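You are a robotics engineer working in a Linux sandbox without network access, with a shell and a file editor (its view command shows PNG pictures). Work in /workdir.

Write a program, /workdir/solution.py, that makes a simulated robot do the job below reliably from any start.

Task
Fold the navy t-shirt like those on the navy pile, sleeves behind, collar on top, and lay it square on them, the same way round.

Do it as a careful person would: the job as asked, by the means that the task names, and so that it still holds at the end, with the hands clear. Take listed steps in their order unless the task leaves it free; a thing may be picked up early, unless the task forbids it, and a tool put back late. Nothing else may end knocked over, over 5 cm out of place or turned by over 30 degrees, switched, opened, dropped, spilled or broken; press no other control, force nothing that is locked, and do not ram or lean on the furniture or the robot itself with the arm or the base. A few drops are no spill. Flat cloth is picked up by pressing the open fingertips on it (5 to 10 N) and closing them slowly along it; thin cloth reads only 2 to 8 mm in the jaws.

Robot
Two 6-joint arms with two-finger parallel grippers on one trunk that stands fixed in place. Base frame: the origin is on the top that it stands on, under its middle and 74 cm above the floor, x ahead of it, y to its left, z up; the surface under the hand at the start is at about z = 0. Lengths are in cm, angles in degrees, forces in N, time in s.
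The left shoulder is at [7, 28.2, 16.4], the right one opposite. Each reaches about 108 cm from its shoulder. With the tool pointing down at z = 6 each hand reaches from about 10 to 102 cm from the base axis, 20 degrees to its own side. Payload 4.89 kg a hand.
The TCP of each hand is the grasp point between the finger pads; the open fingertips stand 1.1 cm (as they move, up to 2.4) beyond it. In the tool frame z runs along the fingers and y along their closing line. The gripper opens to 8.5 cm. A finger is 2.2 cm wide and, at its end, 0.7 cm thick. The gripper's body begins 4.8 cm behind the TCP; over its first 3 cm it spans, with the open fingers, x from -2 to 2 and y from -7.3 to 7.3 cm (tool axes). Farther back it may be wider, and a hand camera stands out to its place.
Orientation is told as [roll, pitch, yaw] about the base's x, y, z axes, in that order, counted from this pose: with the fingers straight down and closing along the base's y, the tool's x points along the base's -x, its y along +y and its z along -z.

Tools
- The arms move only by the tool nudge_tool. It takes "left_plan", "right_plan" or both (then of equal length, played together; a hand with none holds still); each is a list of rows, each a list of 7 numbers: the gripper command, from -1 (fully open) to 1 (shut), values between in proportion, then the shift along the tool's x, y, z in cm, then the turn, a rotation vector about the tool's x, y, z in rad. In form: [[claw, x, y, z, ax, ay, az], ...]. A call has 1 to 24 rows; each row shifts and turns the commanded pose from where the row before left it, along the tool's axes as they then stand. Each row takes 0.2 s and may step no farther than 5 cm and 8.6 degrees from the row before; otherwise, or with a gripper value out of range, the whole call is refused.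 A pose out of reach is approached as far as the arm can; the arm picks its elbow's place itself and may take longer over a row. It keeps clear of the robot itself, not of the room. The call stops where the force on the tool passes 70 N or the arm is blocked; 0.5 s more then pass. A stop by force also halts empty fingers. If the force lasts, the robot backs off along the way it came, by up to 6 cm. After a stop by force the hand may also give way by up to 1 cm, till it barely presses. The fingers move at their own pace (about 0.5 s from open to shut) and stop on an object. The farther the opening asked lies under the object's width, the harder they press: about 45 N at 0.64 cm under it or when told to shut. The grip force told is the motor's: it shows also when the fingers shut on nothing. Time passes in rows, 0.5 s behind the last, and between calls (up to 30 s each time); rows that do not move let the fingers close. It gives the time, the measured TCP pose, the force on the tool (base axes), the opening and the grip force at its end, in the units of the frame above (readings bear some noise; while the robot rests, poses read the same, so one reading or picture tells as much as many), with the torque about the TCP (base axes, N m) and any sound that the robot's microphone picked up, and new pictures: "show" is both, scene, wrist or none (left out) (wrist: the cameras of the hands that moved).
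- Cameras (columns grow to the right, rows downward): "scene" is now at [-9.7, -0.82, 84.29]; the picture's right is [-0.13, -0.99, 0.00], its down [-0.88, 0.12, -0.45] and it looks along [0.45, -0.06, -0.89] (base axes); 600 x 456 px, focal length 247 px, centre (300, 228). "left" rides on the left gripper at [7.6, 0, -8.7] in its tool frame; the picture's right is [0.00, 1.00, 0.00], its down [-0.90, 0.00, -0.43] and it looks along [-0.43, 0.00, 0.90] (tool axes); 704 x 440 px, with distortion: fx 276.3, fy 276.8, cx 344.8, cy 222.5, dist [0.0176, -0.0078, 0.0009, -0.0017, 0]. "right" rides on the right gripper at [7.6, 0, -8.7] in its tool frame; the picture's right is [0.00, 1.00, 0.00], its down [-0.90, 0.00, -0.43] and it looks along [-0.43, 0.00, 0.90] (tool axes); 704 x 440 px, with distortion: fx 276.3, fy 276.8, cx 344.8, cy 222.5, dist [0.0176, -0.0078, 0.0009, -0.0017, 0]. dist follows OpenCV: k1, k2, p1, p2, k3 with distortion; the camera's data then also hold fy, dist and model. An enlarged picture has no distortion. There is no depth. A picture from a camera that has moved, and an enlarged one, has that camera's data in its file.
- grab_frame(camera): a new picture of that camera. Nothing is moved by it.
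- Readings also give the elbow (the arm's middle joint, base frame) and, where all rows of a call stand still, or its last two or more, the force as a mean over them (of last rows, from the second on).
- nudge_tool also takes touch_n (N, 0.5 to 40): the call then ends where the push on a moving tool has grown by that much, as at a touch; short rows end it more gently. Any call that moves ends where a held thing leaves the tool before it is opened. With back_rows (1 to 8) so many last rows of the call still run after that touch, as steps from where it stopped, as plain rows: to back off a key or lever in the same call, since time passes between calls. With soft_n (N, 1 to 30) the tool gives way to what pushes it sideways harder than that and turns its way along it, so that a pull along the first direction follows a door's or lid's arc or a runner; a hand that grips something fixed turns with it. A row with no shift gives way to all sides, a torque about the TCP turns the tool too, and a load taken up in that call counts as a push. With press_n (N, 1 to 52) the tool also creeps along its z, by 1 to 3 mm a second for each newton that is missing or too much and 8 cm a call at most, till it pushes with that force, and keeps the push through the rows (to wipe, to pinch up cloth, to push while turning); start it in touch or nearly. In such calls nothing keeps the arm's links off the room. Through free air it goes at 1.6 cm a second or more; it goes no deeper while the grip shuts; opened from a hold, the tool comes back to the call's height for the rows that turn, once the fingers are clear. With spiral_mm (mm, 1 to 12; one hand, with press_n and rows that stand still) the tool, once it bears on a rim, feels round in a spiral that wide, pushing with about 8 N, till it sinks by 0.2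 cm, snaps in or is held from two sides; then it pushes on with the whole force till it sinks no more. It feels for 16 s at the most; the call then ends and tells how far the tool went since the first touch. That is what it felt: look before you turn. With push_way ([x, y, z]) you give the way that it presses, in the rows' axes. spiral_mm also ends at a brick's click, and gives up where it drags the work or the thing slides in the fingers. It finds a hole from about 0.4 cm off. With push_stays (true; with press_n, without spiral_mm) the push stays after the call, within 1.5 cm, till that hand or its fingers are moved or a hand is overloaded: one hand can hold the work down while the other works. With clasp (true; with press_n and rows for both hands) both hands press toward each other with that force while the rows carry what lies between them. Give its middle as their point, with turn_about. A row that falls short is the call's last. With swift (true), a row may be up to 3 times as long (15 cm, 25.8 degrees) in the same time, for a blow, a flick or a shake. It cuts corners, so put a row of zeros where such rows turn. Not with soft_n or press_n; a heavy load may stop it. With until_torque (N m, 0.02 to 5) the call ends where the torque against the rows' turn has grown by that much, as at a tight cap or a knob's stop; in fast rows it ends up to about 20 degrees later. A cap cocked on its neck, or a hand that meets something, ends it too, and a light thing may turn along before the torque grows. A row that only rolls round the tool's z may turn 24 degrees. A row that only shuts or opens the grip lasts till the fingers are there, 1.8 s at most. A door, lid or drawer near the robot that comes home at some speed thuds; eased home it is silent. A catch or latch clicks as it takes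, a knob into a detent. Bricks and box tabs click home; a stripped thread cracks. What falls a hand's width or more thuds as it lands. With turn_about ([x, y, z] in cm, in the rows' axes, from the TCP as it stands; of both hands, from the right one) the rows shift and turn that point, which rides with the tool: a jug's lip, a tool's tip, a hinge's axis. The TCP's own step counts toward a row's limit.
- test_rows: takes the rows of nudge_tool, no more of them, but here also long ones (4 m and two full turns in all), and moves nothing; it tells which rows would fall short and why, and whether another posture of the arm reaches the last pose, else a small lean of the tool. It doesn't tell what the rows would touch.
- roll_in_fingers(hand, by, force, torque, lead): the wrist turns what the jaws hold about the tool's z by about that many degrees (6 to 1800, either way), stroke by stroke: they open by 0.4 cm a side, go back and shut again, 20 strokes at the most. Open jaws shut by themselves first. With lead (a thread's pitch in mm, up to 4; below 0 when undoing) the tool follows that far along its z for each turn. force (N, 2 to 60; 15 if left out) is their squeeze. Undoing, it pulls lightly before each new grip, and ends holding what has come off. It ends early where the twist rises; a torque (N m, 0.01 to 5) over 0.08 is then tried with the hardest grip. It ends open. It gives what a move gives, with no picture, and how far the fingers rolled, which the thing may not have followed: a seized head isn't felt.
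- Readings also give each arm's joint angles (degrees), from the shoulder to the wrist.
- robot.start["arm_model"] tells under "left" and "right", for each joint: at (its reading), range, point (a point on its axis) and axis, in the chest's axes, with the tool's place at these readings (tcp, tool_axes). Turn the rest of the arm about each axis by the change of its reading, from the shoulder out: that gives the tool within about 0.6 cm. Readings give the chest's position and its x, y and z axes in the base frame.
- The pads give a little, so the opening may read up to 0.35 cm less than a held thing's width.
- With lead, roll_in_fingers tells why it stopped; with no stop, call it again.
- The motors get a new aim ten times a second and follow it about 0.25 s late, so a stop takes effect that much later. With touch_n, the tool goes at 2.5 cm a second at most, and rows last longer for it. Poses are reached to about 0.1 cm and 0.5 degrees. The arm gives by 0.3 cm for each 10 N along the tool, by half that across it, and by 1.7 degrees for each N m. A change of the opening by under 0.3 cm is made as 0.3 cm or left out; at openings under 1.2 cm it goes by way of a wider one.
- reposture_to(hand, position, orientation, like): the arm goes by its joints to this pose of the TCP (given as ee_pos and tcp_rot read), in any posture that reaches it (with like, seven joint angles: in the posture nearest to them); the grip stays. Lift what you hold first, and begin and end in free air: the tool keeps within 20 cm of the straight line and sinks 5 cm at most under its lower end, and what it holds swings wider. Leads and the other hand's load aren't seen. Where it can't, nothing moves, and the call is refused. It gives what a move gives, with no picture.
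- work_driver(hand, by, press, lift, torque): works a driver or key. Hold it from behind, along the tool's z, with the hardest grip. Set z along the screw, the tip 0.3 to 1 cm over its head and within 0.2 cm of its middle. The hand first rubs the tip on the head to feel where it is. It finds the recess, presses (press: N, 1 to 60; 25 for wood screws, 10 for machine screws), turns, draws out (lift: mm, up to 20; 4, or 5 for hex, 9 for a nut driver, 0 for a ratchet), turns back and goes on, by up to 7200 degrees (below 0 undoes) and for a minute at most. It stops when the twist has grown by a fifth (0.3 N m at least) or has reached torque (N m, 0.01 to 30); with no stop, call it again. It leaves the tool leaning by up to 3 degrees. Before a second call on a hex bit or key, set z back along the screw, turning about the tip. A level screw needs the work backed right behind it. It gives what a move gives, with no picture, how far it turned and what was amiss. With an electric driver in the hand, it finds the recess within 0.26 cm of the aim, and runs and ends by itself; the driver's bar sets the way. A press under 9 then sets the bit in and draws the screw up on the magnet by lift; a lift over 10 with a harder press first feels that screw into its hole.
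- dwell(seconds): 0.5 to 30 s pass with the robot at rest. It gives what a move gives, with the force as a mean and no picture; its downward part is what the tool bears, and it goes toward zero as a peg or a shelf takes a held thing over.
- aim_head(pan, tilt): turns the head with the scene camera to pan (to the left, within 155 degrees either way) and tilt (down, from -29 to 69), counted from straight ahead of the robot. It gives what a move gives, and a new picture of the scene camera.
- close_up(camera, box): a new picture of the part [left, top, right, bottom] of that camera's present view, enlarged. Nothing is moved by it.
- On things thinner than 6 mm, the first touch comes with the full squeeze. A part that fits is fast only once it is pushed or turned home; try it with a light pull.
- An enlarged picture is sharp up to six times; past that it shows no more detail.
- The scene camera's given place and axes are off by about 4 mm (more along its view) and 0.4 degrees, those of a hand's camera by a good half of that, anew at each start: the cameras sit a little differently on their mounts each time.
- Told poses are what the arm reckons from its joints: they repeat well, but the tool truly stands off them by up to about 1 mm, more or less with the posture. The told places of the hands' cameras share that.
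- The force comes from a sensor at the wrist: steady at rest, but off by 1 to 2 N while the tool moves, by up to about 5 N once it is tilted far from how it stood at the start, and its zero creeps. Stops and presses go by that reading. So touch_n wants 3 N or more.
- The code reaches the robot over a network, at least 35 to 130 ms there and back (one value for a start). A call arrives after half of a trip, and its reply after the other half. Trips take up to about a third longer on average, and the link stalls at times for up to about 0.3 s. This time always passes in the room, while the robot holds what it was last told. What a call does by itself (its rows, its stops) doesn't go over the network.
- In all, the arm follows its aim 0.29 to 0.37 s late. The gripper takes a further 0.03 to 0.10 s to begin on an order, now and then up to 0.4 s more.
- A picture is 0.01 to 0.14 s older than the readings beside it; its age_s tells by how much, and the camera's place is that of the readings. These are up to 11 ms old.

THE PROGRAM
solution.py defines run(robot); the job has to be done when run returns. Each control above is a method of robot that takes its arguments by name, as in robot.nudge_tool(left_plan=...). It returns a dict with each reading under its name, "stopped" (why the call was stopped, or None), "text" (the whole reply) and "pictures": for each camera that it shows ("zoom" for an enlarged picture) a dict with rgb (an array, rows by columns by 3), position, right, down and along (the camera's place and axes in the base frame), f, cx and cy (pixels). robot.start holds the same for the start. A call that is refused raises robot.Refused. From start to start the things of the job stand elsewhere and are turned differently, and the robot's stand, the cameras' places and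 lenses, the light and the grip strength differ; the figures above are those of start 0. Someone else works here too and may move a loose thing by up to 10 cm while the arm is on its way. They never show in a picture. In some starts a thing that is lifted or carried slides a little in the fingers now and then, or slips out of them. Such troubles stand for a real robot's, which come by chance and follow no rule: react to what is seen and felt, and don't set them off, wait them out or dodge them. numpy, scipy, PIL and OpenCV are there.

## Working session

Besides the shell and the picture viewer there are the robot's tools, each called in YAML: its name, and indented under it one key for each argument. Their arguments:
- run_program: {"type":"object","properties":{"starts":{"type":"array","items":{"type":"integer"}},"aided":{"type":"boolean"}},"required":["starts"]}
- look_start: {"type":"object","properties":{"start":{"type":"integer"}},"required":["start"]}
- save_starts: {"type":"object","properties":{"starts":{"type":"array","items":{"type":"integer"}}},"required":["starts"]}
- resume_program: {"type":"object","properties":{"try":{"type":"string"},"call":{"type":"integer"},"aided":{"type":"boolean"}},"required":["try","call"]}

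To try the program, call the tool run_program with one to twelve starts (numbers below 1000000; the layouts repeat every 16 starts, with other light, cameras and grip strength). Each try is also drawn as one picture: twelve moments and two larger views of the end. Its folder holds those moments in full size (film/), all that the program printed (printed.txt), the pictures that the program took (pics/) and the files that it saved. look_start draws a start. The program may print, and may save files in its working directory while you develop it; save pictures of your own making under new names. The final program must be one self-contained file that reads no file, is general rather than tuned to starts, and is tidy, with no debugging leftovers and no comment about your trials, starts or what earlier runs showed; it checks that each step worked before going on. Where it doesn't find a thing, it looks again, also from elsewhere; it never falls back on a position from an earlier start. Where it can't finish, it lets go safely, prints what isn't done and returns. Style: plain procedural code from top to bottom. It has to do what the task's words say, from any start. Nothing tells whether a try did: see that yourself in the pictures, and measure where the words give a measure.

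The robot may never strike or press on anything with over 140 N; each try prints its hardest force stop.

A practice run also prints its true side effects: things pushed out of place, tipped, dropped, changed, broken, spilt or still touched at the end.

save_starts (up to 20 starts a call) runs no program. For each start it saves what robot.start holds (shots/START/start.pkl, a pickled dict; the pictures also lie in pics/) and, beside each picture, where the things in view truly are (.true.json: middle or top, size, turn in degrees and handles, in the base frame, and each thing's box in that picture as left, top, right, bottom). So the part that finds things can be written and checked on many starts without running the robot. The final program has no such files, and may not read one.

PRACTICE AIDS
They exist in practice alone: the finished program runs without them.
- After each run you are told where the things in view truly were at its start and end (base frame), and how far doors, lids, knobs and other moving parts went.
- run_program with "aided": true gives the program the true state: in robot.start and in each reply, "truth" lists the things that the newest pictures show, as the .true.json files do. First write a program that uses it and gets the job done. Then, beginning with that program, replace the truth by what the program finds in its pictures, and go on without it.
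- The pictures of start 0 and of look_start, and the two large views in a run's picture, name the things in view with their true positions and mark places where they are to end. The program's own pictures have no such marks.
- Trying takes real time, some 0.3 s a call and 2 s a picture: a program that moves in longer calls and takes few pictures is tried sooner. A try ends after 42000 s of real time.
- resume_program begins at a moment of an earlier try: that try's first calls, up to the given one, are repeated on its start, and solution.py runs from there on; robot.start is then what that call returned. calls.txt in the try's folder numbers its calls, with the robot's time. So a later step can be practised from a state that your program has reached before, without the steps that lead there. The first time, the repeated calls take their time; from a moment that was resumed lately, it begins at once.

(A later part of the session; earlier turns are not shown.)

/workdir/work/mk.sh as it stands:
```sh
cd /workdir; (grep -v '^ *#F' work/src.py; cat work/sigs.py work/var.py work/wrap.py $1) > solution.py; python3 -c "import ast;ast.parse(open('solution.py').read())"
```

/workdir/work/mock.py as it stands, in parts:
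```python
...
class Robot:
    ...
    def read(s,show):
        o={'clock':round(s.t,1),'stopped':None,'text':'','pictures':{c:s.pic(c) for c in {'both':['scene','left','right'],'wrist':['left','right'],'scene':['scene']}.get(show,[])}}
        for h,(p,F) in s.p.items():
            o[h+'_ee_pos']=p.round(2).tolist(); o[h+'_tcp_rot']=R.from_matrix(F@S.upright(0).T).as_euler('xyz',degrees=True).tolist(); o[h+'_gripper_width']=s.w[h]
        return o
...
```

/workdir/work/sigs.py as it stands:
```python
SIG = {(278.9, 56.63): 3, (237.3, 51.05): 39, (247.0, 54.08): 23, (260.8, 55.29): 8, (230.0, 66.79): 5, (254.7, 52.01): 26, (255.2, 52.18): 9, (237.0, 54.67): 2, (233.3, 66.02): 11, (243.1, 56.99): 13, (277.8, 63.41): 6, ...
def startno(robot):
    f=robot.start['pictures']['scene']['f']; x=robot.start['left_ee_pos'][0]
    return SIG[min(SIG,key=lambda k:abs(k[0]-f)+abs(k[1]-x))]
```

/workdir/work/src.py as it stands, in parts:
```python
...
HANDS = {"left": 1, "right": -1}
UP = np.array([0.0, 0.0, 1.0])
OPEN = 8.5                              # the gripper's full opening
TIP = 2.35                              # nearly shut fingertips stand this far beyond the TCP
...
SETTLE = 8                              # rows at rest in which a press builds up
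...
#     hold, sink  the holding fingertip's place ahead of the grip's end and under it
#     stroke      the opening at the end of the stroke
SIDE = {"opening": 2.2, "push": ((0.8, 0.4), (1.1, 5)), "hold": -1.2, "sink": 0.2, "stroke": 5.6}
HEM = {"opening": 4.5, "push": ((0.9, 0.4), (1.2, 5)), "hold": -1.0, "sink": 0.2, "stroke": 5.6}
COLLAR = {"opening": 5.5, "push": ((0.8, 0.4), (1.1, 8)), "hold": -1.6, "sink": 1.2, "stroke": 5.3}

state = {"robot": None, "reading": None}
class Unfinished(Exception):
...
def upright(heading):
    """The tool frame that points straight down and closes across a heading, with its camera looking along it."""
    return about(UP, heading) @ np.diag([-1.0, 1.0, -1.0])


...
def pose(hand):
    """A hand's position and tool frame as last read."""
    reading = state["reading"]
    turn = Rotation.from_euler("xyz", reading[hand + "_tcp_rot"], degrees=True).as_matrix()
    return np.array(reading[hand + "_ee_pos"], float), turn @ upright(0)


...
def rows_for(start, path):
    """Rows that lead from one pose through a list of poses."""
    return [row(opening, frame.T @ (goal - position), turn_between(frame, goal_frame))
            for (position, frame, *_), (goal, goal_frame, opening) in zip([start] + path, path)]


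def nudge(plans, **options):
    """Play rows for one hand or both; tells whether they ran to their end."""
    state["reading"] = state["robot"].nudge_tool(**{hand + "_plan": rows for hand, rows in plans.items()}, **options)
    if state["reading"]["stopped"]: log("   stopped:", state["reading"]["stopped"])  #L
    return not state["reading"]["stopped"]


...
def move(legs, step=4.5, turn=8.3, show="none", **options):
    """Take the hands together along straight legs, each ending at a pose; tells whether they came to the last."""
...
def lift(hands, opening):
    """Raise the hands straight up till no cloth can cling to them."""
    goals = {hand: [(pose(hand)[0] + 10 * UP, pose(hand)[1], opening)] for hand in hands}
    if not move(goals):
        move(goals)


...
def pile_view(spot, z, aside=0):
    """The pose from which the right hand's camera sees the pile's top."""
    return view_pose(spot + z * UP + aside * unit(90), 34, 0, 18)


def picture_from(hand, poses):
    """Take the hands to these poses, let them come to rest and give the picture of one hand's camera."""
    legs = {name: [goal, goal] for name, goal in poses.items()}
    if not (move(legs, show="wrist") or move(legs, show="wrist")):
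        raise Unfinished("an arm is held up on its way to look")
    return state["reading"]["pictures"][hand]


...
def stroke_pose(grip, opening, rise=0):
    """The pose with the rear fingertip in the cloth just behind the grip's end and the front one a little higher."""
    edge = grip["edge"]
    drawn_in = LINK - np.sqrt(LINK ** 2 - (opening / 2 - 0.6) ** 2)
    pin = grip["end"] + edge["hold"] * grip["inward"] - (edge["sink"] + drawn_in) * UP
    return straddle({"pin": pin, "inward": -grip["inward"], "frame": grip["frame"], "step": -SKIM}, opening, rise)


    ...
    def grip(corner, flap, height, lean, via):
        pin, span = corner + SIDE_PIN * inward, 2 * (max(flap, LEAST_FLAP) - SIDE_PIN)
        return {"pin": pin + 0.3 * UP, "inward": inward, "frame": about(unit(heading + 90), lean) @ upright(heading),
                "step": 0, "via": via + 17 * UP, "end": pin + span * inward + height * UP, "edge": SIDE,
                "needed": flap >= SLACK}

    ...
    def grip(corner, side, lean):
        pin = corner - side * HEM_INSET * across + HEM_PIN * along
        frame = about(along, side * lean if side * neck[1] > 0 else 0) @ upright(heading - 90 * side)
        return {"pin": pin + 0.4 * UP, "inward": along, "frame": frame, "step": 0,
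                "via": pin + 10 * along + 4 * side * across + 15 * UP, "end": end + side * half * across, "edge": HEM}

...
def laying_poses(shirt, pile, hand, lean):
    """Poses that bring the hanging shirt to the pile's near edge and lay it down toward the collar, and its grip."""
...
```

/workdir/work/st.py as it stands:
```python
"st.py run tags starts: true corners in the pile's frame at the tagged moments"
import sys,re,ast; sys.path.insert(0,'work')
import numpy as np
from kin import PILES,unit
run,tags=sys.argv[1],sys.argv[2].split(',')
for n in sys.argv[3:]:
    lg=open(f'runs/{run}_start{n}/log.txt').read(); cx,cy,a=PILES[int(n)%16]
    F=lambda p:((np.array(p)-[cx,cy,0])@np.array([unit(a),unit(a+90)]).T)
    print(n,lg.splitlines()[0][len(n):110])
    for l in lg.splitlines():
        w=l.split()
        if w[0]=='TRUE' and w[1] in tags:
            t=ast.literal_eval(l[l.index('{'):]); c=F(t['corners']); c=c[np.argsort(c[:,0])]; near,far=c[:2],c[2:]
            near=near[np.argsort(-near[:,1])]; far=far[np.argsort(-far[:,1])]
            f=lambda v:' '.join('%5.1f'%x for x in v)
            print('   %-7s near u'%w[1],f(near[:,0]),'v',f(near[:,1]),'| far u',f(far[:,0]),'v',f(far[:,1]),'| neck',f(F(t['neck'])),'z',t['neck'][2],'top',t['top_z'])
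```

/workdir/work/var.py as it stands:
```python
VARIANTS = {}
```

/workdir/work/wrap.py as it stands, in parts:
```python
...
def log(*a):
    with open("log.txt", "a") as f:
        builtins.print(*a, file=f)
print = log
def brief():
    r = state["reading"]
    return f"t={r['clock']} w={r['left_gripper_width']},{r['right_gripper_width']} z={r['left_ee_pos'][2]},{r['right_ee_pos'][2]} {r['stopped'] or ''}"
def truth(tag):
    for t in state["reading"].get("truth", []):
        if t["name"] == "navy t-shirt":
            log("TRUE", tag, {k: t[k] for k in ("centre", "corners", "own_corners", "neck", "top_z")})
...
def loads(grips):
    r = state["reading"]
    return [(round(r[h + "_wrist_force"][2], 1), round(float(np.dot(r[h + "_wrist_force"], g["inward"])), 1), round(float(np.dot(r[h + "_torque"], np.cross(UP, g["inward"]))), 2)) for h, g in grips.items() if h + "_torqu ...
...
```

View /workdir/work/v.png

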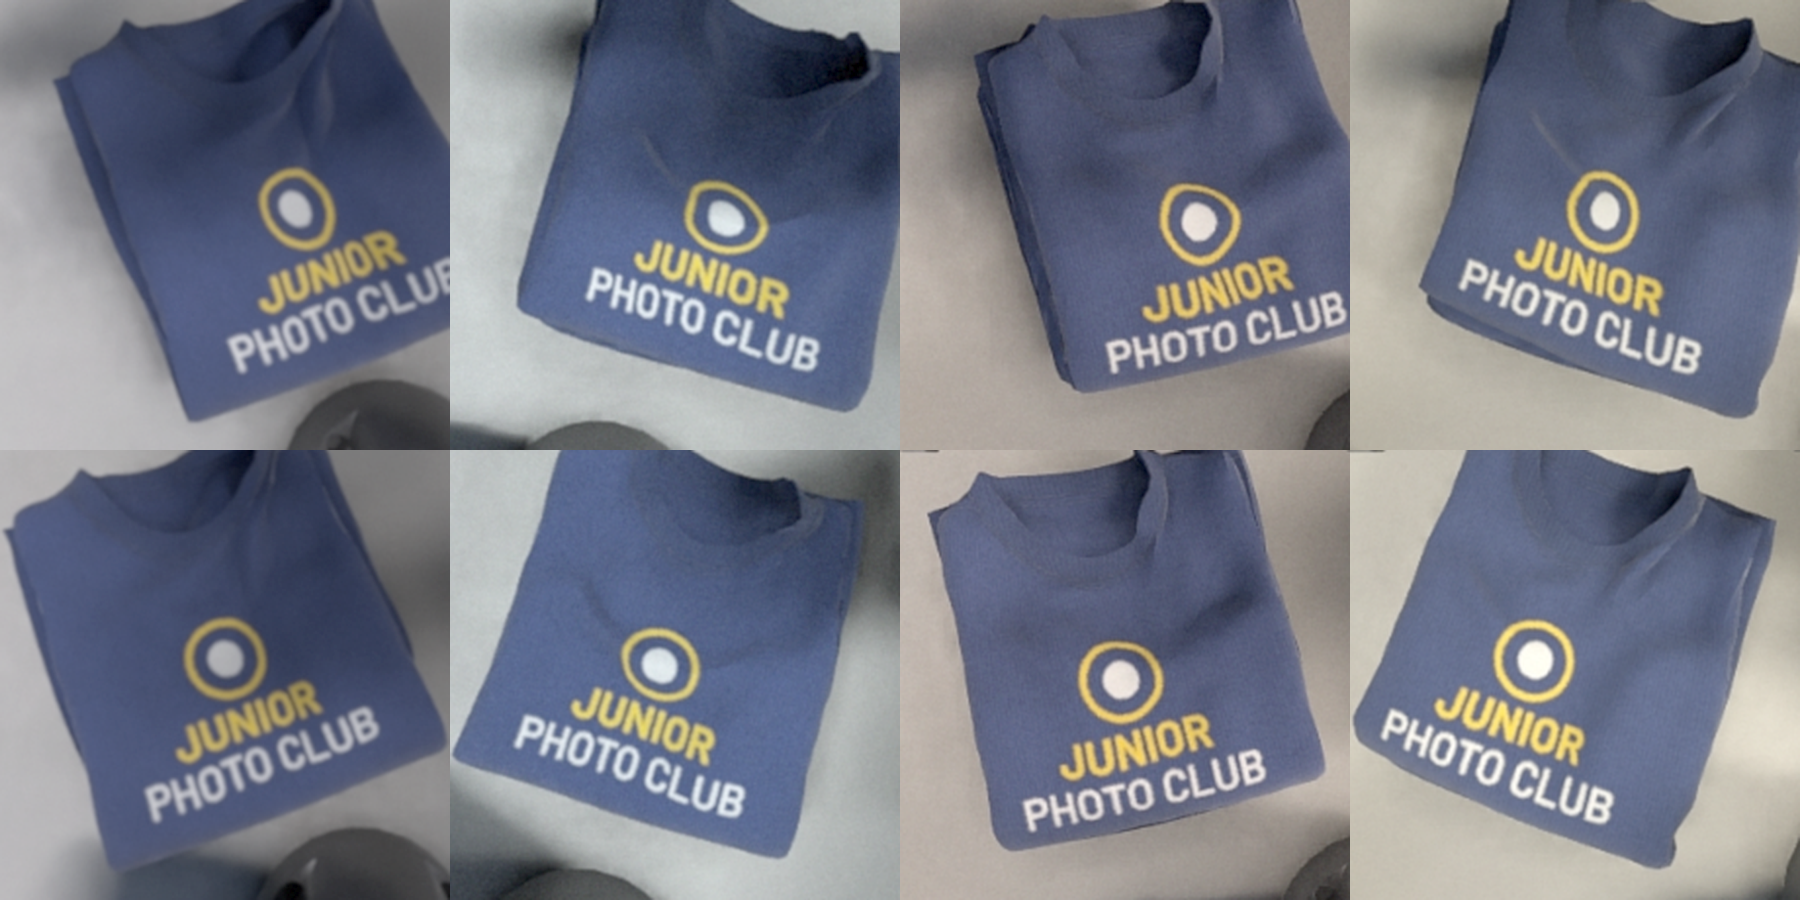

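```bash
cd /workdir; tail -12 runs/045_start68/calls.txt; tail -12 runs/045_start69/calls.txt; cat > work/res4.py <<'E'

def grips_now():
    out = {}
    for hand, s in HANDS.items():
        p, F = pose(hand)
        inward = F[:, 1] * s; inward[2] = 0; inward /= np.linalg.norm(inward)
        if inward[0] < 0: inward = -inward
        tip = p + TIP * F[:, 2] - 1.1 * abs(F[2, 0]) * UP
        out[hand] = {"inward": inward, "frame": F, "end": tip - (5.5 / 2 + 1.1) * inward - 8 * UP, "edge": COLLAR}
    return out
def run(robot):
    state["robot"], state["reading"] = robot, robot.start
    log(0, RES); COLLAR.update(RES); globals().update(RES.get("g", {}))
    grips = grips_now(); log("grips", {h: g["end"].round(2) for h, g in grips.items()})
    wide = COLLAR["stroke"]
    def out(hand, d):
        g = grips[hand]
        return dict(g, end=g["end"] + d * HANDS[hand] * np.cross(UP, g["inward"]))
    a, b, c = RES["out"]
    move({hand: [stroke_pose(out(hand, a), 1.4, rise) for rise in (3, 0)] for hand in grips})
    log("down", brief(), loads(grips))
    gaps = [*[1.4] * SETTLE, *np.arange(1.4, wide, 0.44), wide, wide]
    ds = [a] * (SETTLE - 3) + list(np.linspace(a, b, 3)) + list(np.linspace(b, c, len(gaps) - SETTLE))
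    paths = {hand: [stroke_pose(out(hand, d), gap) for gap, d in zip(gaps, ds)] for hand in grips}
    nudge({hand: rows_for(path[0], path[1:]) for hand, path in paths.items()}, press_n=7)
    log("spread", brief(), loads(grips))
    lift(grips, wide)
    picture_from("right", {"left": (grips["left"]["end"] * [1, 1, 0] + [14, 30, 26], upright(-90), OPEN), "right": pile_view((grips["left"]["end"] + grips["right"]["end"]) * [.5, .5, 0] - 4 * grips["left"]["inward"], 5)})
    truth("end")
RES = dict(out=(0, 0, 0.8))
E
sh work/mk.sh work/res4.py
```

```text
51 104.3 s test_rows
52 109.2 s nudge_tool
53 112.7 s nudge_tool
54 114.3 s nudge_tool
55 114.4 s grab_frame
56 114.4 s grab_frame
57 117.5 s nudge_tool
58 118.9 s nudge_tool
59 123.8 s nudge_tool
60 125.0 s nudge_tool
61 128.7 s nudge_tool
62 130.2 s nudge_tool
55 101.5 s test_rows
56 106.2 s nudge_tool
57 109.5 s nudge_tool
58 111.3 s nudge_tool
59 111.3 s grab_frame
60 111.4 s grab_frame
61 114.6 s nudge_tool
62 116.1 s nudge_tool
63 120.4 s nudge_tool
64 121.7 s nudge_tool
65 124.5 s nudge_tool
66 126.0 s nudge_tool
```

resume_program:
  try: "045_start68"
  call: 57
  aided: true

```text
start 68: the program ran to its end; ended at 128 s after 4 calls; force stops 0; side effects: none; picture: runs/046_start68/film.png
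truly, at the start (base frame, cm): navy t-shirt middle [38.1, 7.0, 0.2], its own corners (two of the hem, then the upper outer ends) [[15.0, -9.7, 0.2], [15.0, 23.6, 0.2], [49.6, 32.2, 0.3], [49.6, -18.2, 0.3]], the middle of its top edge [58.4, 7.0, 0.2], 100% lying open; mailing bags pack middle [62.5, 50.0, 1.8], turned -90.0 degrees; tissue paper pack middle [62.5, -36.0, 1.8], turned -90.0 degrees; folded red t-shirt middle [36.5, 45.8, 3.1], turned -89.0 degrees; folded red t-shirt middle [36.9, 45.1, 1.0], turned -91.0 degrees; folded navy t-shirt middle [26.6, -32.5, 5.2], turned -71.0 degrees; folded navy t-shirt middle [26.5, -32.7, 3.1], turned -70.0 degrees; folded navy t-shirt middle [27.3, -32.8, 1.0], turned -72.0 degrees
truly, at the end (base frame, cm): navy t-shirt middle [26.3, -33.0, 7.4], its own corners (two of the hem, then the upper outer ends) [[33.8, -25.3, 7.1], [35.5, -33.5, 7.5], [24.9, -28.7, 8.5], [29.0, -36.2, 6.8]], the middle of its top edge [36.5, -29.5, 6.8], 28% lying open; folded navy t-shirt middle [26.6, -32.5, 5.2], turned -71.0 degrees; folded navy t-shirt middle [26.5, -32.7, 3.1], turned -70.0 degrees; folded navy t-shirt middle [27.3, -32.8, 1.0], turned -72.0 degrees; tissue paper pack middle [62.5, -36.0, 1.8], turned -90.0 degrees
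```

```bash
cd /workdir; sed -i 's/^RES = .*/RES = dict(out=(0, 0, 0))/' work/res4.py; sh work/mk.sh work/res4.py
```

```text
(no output)
```

resume_program:
  try: "045_start68"
  call: 57
  aided: true

```text
start 68: the program ran to its end; ended at 128 s after 4 calls; force stops 0; side effects: none; picture: runs/047_start68/film.png
truly, at the start (base frame, cm): navy t-shirt middle [38.1, 7.0, 0.2], its own corners (two of the hem, then the upper outer ends) [[15.0, -9.7, 0.2], [15.0, 23.6, 0.2], [49.6, 32.2, 0.3], [49.6, -18.2, 0.3]], the middle of its top edge [58.4, 7.0, 0.2], 100% lying open; mailing bags pack middle [62.5, 50.0, 1.8], turned -90.0 degrees; tissue paper pack middle [62.5, -36.0, 1.8], turned -90.0 degrees; folded red t-shirt middle [36.5, 45.8, 3.1], turned -89.0 degrees; folded red t-shirt middle [36.9, 45.1, 1.0], turned -91.0 degrees; folded navy t-shirt middle [26.6, -32.5, 5.2], turned -71.0 degrees; folded navy t-shirt middle [26.5, -32.7, 3.1], turned -70.0 degrees; folded navy t-shirt middle [27.3, -32.8, 1.0], turned -72.0 degrees
truly, at the end (base frame, cm): navy t-shirt middle [26.2, -33.0, 7.4], its own corners (two of the hem, then the upper outer ends) [[33.8, -25.3, 7.2], [35.5, -33.4, 7.4], [24.9, -28.7, 8.6], [29.0, -36.1, 6.8]], the middle of its top edge [36.6, -29.6, 6.8], 28% lying open; folded navy t-shirt middle [26.6, -32.5, 5.2], turned -71.0 degrees; folded navy t-shirt middle [26.5, -32.7, 3.1], turned -70.0 degrees; folded navy t-shirt middle [27.3, -32.8, 1.0], turned -72.0 degrees; tissue paper pack middle [62.5, -36.0, 1.8], turned -90.0 degrees
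```

```bash
cd /workdir; sed -i 's/^RES = .*/RES = dict(out=(-0.3, 0.5, 0.5))/' work/res4.py; sh work/mk.sh work/res4.py
```

```text
(no output)
```

resume_program:
  try: "045_start68"
  call: 57
  aided: true

```text
start 68: the program ran to its end; ended at 129 s after 4 calls; force stops 0; side effects: none; picture: runs/048_start68/film.png
truly, at the start (base frame, cm): navy t-shirt middle [38.1, 7.0, 0.2], its own corners (two of the hem, then the upper outer ends) [[15.0, -9.7, 0.2], [15.0, 23.6, 0.2], [49.6, 32.2, 0.3], [49.6, -18.2, 0.3]], the middle of its top edge [58.4, 7.0, 0.2], 100% lying open; mailing bags pack middle [62.5, 50.0, 1.8], turned -90.0 degrees; tissue paper pack middle [62.5, -36.0, 1.8], turned -90.0 degrees; folded red t-shirt middle [36.5, 45.8, 3.1], turned -89.0 degrees; folded red t-shirt middle [36.9, 45.1, 1.0], turned -91.0 degrees; folded navy t-shirt middle [26.6, -32.5, 5.2], turned -71.0 degrees; folded navy t-shirt middle [26.5, -32.7, 3.1], turned -70.0 degrees; folded navy t-shirt middle [27.3, -32.8, 1.0], turned -72.0 degrees
truly, at the end (base frame, cm): navy t-shirt middle [26.3, -33.0, 7.4], its own corners (two of the hem, then the upper outer ends) [[33.8, -25.3, 7.2], [35.5, -33.5, 7.5], [24.9, -28.7, 8.6], [29.0, -36.2, 6.8]], the middle of its top edge [36.3, -30.3, 6.5], 28% lying open; folded navy t-shirt middle [26.6, -32.5, 5.2], turned -71.0 degrees; folded navy t-shirt middle [26.5, -32.7, 3.1], turned -70.0 degrees; folded navy t-shirt middle [27.3, -32.8, 1.0], turned -72.0 degrees; tissue paper pack middle [62.5, -36.0, 1.8], turned -90.0 degrees
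```

```bash
cd /workdir; cat > work/ev.py <<'E'
import sys,glob
from PIL import Image
ds=sys.argv[1:]
o=Image.new('RGB',(min(len(ds),4)*420,((len(ds)+3)//4)*420))
for i,d in enumerate(ds):
    f=sorted(glob.glob(f'runs/{d}/pics/*_right.png'))[-1]
    m=Image.open(f).crop((225,60,465,300)).resize((420,420),Image.LANCZOS).point(lambda v:min(255,int(255*(v/255)**0.7))).rotate(180)
    o.paste(m,((i%4)*420,(i//4)*420))
o.save('work/v.png')
E
for r in 046 047 048; do python3 work/st.py $r end 68; done; python3 work/ev.py 046_start68 047_start68 048_start68
```

```text
68 {'out': (0, 0, 0.8)}
   end     near u -10.2 -10.0 v   9.0 -10.0 | far u   9.7   9.4 v   9.9  -9.6 | neck  10.3  -0.4 z 6.8 top 10.5
68 {'out': (0, 0, 0)}
   end     near u -10.3 -10.0 v   9.1 -10.0 | far u   9.7   9.4 v   9.9  -9.6 | neck  10.4  -0.5 z 6.8 top 10.7
68 {'out': (-0.3, 0.5, 0.5)}
   end     near u -10.2 -10.0 v   9.0 -10.0 | far u   9.7   9.4 v   9.9  -9.6 | neck   9.9  -1.1 z 6.5 top 10.5
```

View /workdir/work/v.png

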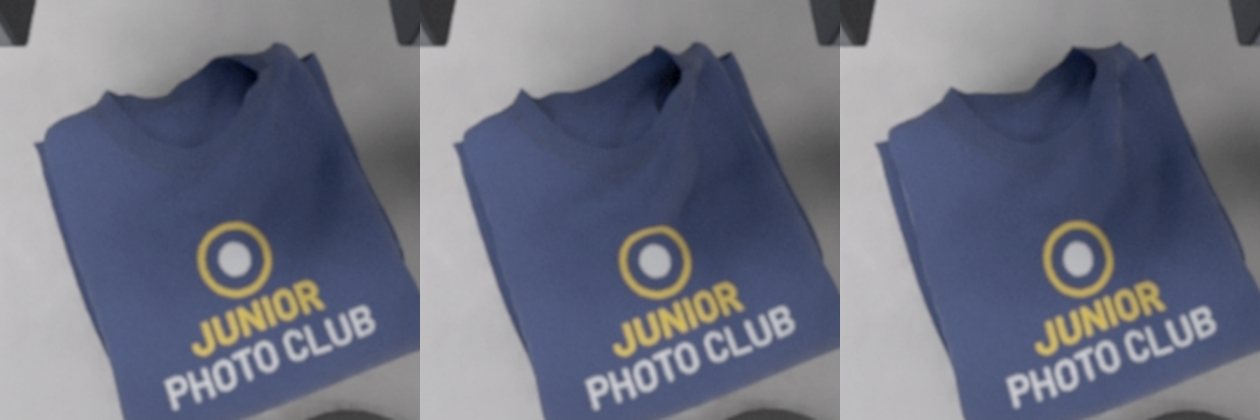

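```bash
cd /workdir; sed -i 's/^RES = .*/RES = dict(out=(0, 0, 1.8))/' work/res4.py; sh work/mk.sh work/res4.py
```

```text
(no output)
```

resume_program:
  try: "045_start68"
  call: 57
  aided: true

```text
start 68: the program ran to its end; ended at 128 s after 4 calls; force stops 0; side effects: none; picture: runs/049_start68/film.png
truly, at the start (base frame, cm): navy t-shirt middle [38.1, 7.0, 0.2], its own corners (two of the hem, then the upper outer ends) [[15.0, -9.7, 0.2], [15.0, 23.6, 0.2], [49.6, 32.2, 0.3], [49.6, -18.2, 0.3]], the middle of its top edge [58.4, 7.0, 0.2], 100% lying open; mailing bags pack middle [62.5, 50.0, 1.8], turned -90.0 degrees; tissue paper pack middle [62.5, -36.0, 1.8], turned -90.0 degrees; folded red t-shirt middle [36.5, 45.8, 3.1], turned -89.0 degrees; folded red t-shirt middle [36.9, 45.1, 1.0], turned -91.0 degrees; folded navy t-shirt middle [26.6, -32.5, 5.2], turned -71.0 degrees; folded navy t-shirt middle [26.5, -32.7, 3.1], turned -70.0 degrees; folded navy t-shirt middle [27.3, -32.8, 1.0], turned -72.0 degrees
truly, at the end (base frame, cm): navy t-shirt middle [26.3, -33.0, 7.4], its own corners (two of the hem, then the upper outer ends) [[33.8, -25.3, 7.2], [35.5, -33.6, 7.4], [24.9, -28.7, 8.4], [29.0, -36.2, 6.8]], the middle of its top edge [36.4, -30.0, 6.6], 28% lying open; folded navy t-shirt middle [26.6, -32.5, 5.2], turned -71.0 degrees; folded navy t-shirt middle [26.5, -32.7, 3.1], turned -70.0 degrees; folded navy t-shirt middle [27.3, -32.8, 1.0], turned -72.0 degrees; tissue paper pack middle [62.5, -36.0, 1.8], turned -90.0 degrees
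```

```bash
cd /workdir; sed -i 's/^RES = .*/RES = dict(out=(0, 0, 1.0), stroke=6.8)/' work/res4.py; sh work/mk.sh work/res4.py
```

```text
(no output)
```

resume_program:
  try: "045_start68"
  call: 57
  aided: true

```text
start 68: the program ran to its end; ended at 129 s after 4 calls; force stops 0; side effects: none; picture: runs/050_start68/film.png
truly, at the start (base frame, cm): navy t-shirt middle [38.1, 7.0, 0.2], its own corners (two of the hem, then the upper outer ends) [[15.0, -9.7, 0.2], [15.0, 23.6, 0.2], [49.6, 32.2, 0.3], [49.6, -18.2, 0.3]], the middle of its top edge [58.4, 7.0, 0.2], 100% lying open; mailing bags pack middle [62.5, 50.0, 1.8], turned -90.0 degrees; tissue paper pack middle [62.5, -36.0, 1.8], turned -90.0 degrees; folded red t-shirt middle [36.5, 45.8, 3.1], turned -89.0 degrees; folded red t-shirt middle [36.9, 45.1, 1.0], turned -91.0 degrees; folded navy t-shirt middle [26.6, -32.5, 5.2], turned -71.0 degrees; folded navy t-shirt middle [26.5, -32.7, 3.1], turned -70.0 degrees; folded navy t-shirt middle [27.3, -32.8, 1.0], turned -72.0 degrees
truly, at the end (base frame, cm): navy t-shirt middle [26.3, -33.0, 7.4], its own corners (two of the hem, then the upper outer ends) [[33.8, -25.3, 7.2], [35.5, -33.5, 7.4], [24.9, -28.7, 8.4], [29.0, -36.2, 6.8]], the middle of its top edge [36.4, -29.5, 6.4], 28% lying open; folded navy t-shirt middle [26.6, -32.5, 5.2], turned -71.0 degrees; folded navy t-shirt middle [26.5, -32.7, 3.1], turned -70.0 degrees; folded navy t-shirt middle [27.3, -32.8, 1.0], turned -72.0 degrees; tissue paper pack middle [62.5, -36.0, 1.8], turned -90.0 degrees
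```

```bash
cd /workdir; for r in 049 050; do python3 work/st.py $r end 68; done; python3 work/ev.py 049_start68 050_start68; cp work/v.png work/v2.png; python3 - <<'E'
from PIL import Image
import glob
o=Image.new('RGB',(1500,840)); o.paste(Image.open('work/v2.png'),(0,0))
fs=sorted(glob.glob('runs/045_start68/pics/*_right.png'))
print(fs[-5:])
for i,f in enumerate(fs[-4:-2]):
    o.paste(Image.open(f).point(lambda v:min(255,int(255*(v/255)**0.7))),(i*720,420))
o.save('work/v.png')
E
```

```text
68 {'out': (0, 0, 1.8)}
   end     near u -10.2 -10.0 v   9.0 -10.0 | far u   9.7   9.3 v   9.9  -9.8 | neck  10.1  -0.8 z 6.6 top 9.8
68 {'out': (0, 0, 1.0), 'stroke': 6.8}
   end     near u -10.2 -10.0 v   9.0 -10.0 | far u   9.7   9.4 v   9.9  -9.7 | neck  10.2  -0.4 z 6.4 top 9.7
['runs/045_start68/pics/063_right.png', 'runs/045_start68/pics/072_right.png', 'runs/045_start68/pics/073_right.png', 'runs/045_start68/pics/078_right.png', 'runs/045_start68/pics/080_right.png']
```

View /workdir/work/v.png

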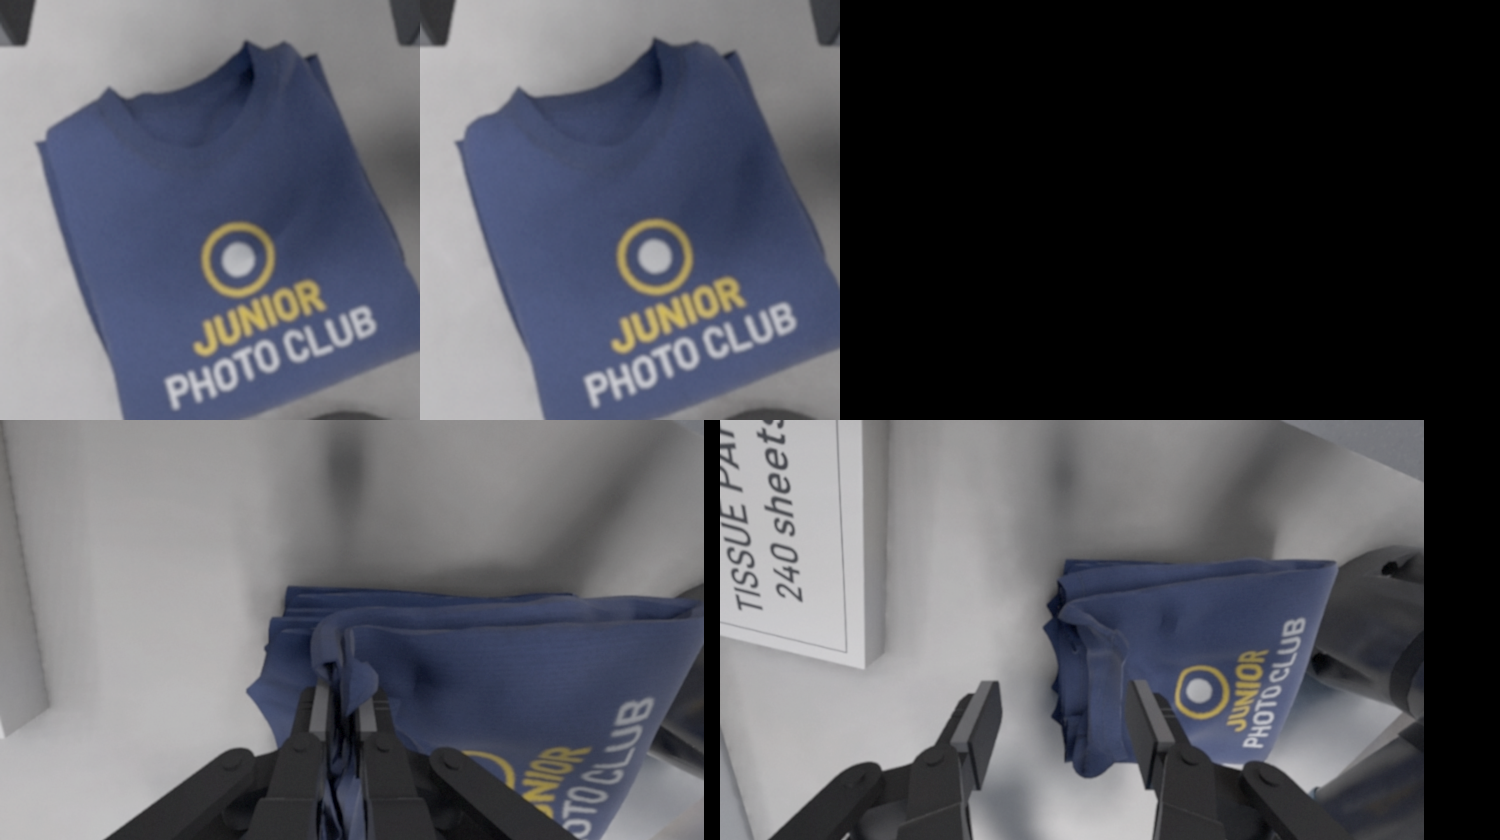

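```bash
cd /workdir; python3 - <<'E'
s=open('work/src.py').read()
s=s.replace('''#     stroke      the opening at the end of the stroke
''','''#     stroke      the opening at the end of the stroke
#     apart       how far each hand moves outward meanwhile, to draw the cloth between them taut
''')
s=s.replace('"sink": 0.2, "stroke": 5.6}','"sink": 0.2, "stroke": 5.6, "apart": 0}').replace('"sink": 1.2, "stroke": 5.3}','"sink": 1.2, "stroke": 5.3, "apart": 1.7}')
s=s.replace('''    pin = grip["end"] + edge["hold"] * grip["inward"] - (edge["sink"] + drawn_in) * UP
''','''    outward = np.interp(opening, (1.4, edge["stroke"]), (0, edge["apart"])) * grip["frame"][:, 0] * [1, 1, 0]
    pin = grip["end"] + edge["hold"] * grip["inward"] + outward - (edge["sink"] + drawn_in) * UP
''')
open('work/src.py','w').write(s)
E
grep -n '"apart"' work/src.py | cut -c1-140; sh work/mk.sh; python3 work/mock.py 100 | tail -2; python3 - <<'E'
import sys; sys.path.insert(0,'/workdir')
import numpy as np, solution as S
for hand in S.HANDS:
    p,g=S.laying_poses({"hang":15,"length":22,"shoulders":{"left":6.6,"right":-6.6},"centre":0},{"heading":0,"middle":np.array([30,-30,0.]),"height":6},hand,10)
    print(hand,[S.stroke_pose(g,o)[0].round(1) for o in (1.4,5.3,7.2)])
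E
rm -rf /workdir/__pycache__
```

```text
54:SIDE = {"opening": 2.2, "push": ((0.8, 0.4), (1.1, 5)), "hold": -1.2, "sink": 0.2, "stroke": 5.6, "apart": 0}
55:HEM = {"opening": 4.5, "push": ((0.9, 0.4), (1.2, 5)), "hold": -1.0, "sink": 0.2, "stroke": 5.6, "apart": 0}
56:COLLAR = {"opening": 5.5, "push": ((0.8, 0.4), (1.1, 8)), "hold": -1.6, "sink": 1.2, "stroke": 5.3, "apart": 1.7}
526:    outward = np.interp(opening, (1.4, edge["stroke"]), (0, edge["apart"])) * grip["frame"][:, 0] * [1, 1, 0]
Not done: the t-shirt does not lie chest up on the pile

left [array([ 33.2, -23.1,  10.4]), array([ 35.6, -21.5,  10.1]), array([ 36.6, -21.5,   9.7])]
right [array([ 32.8, -36.3,  10.4]), array([ 35. , -38. ,  10.1]), array([ 36. , -38.1,   9.7])]
```

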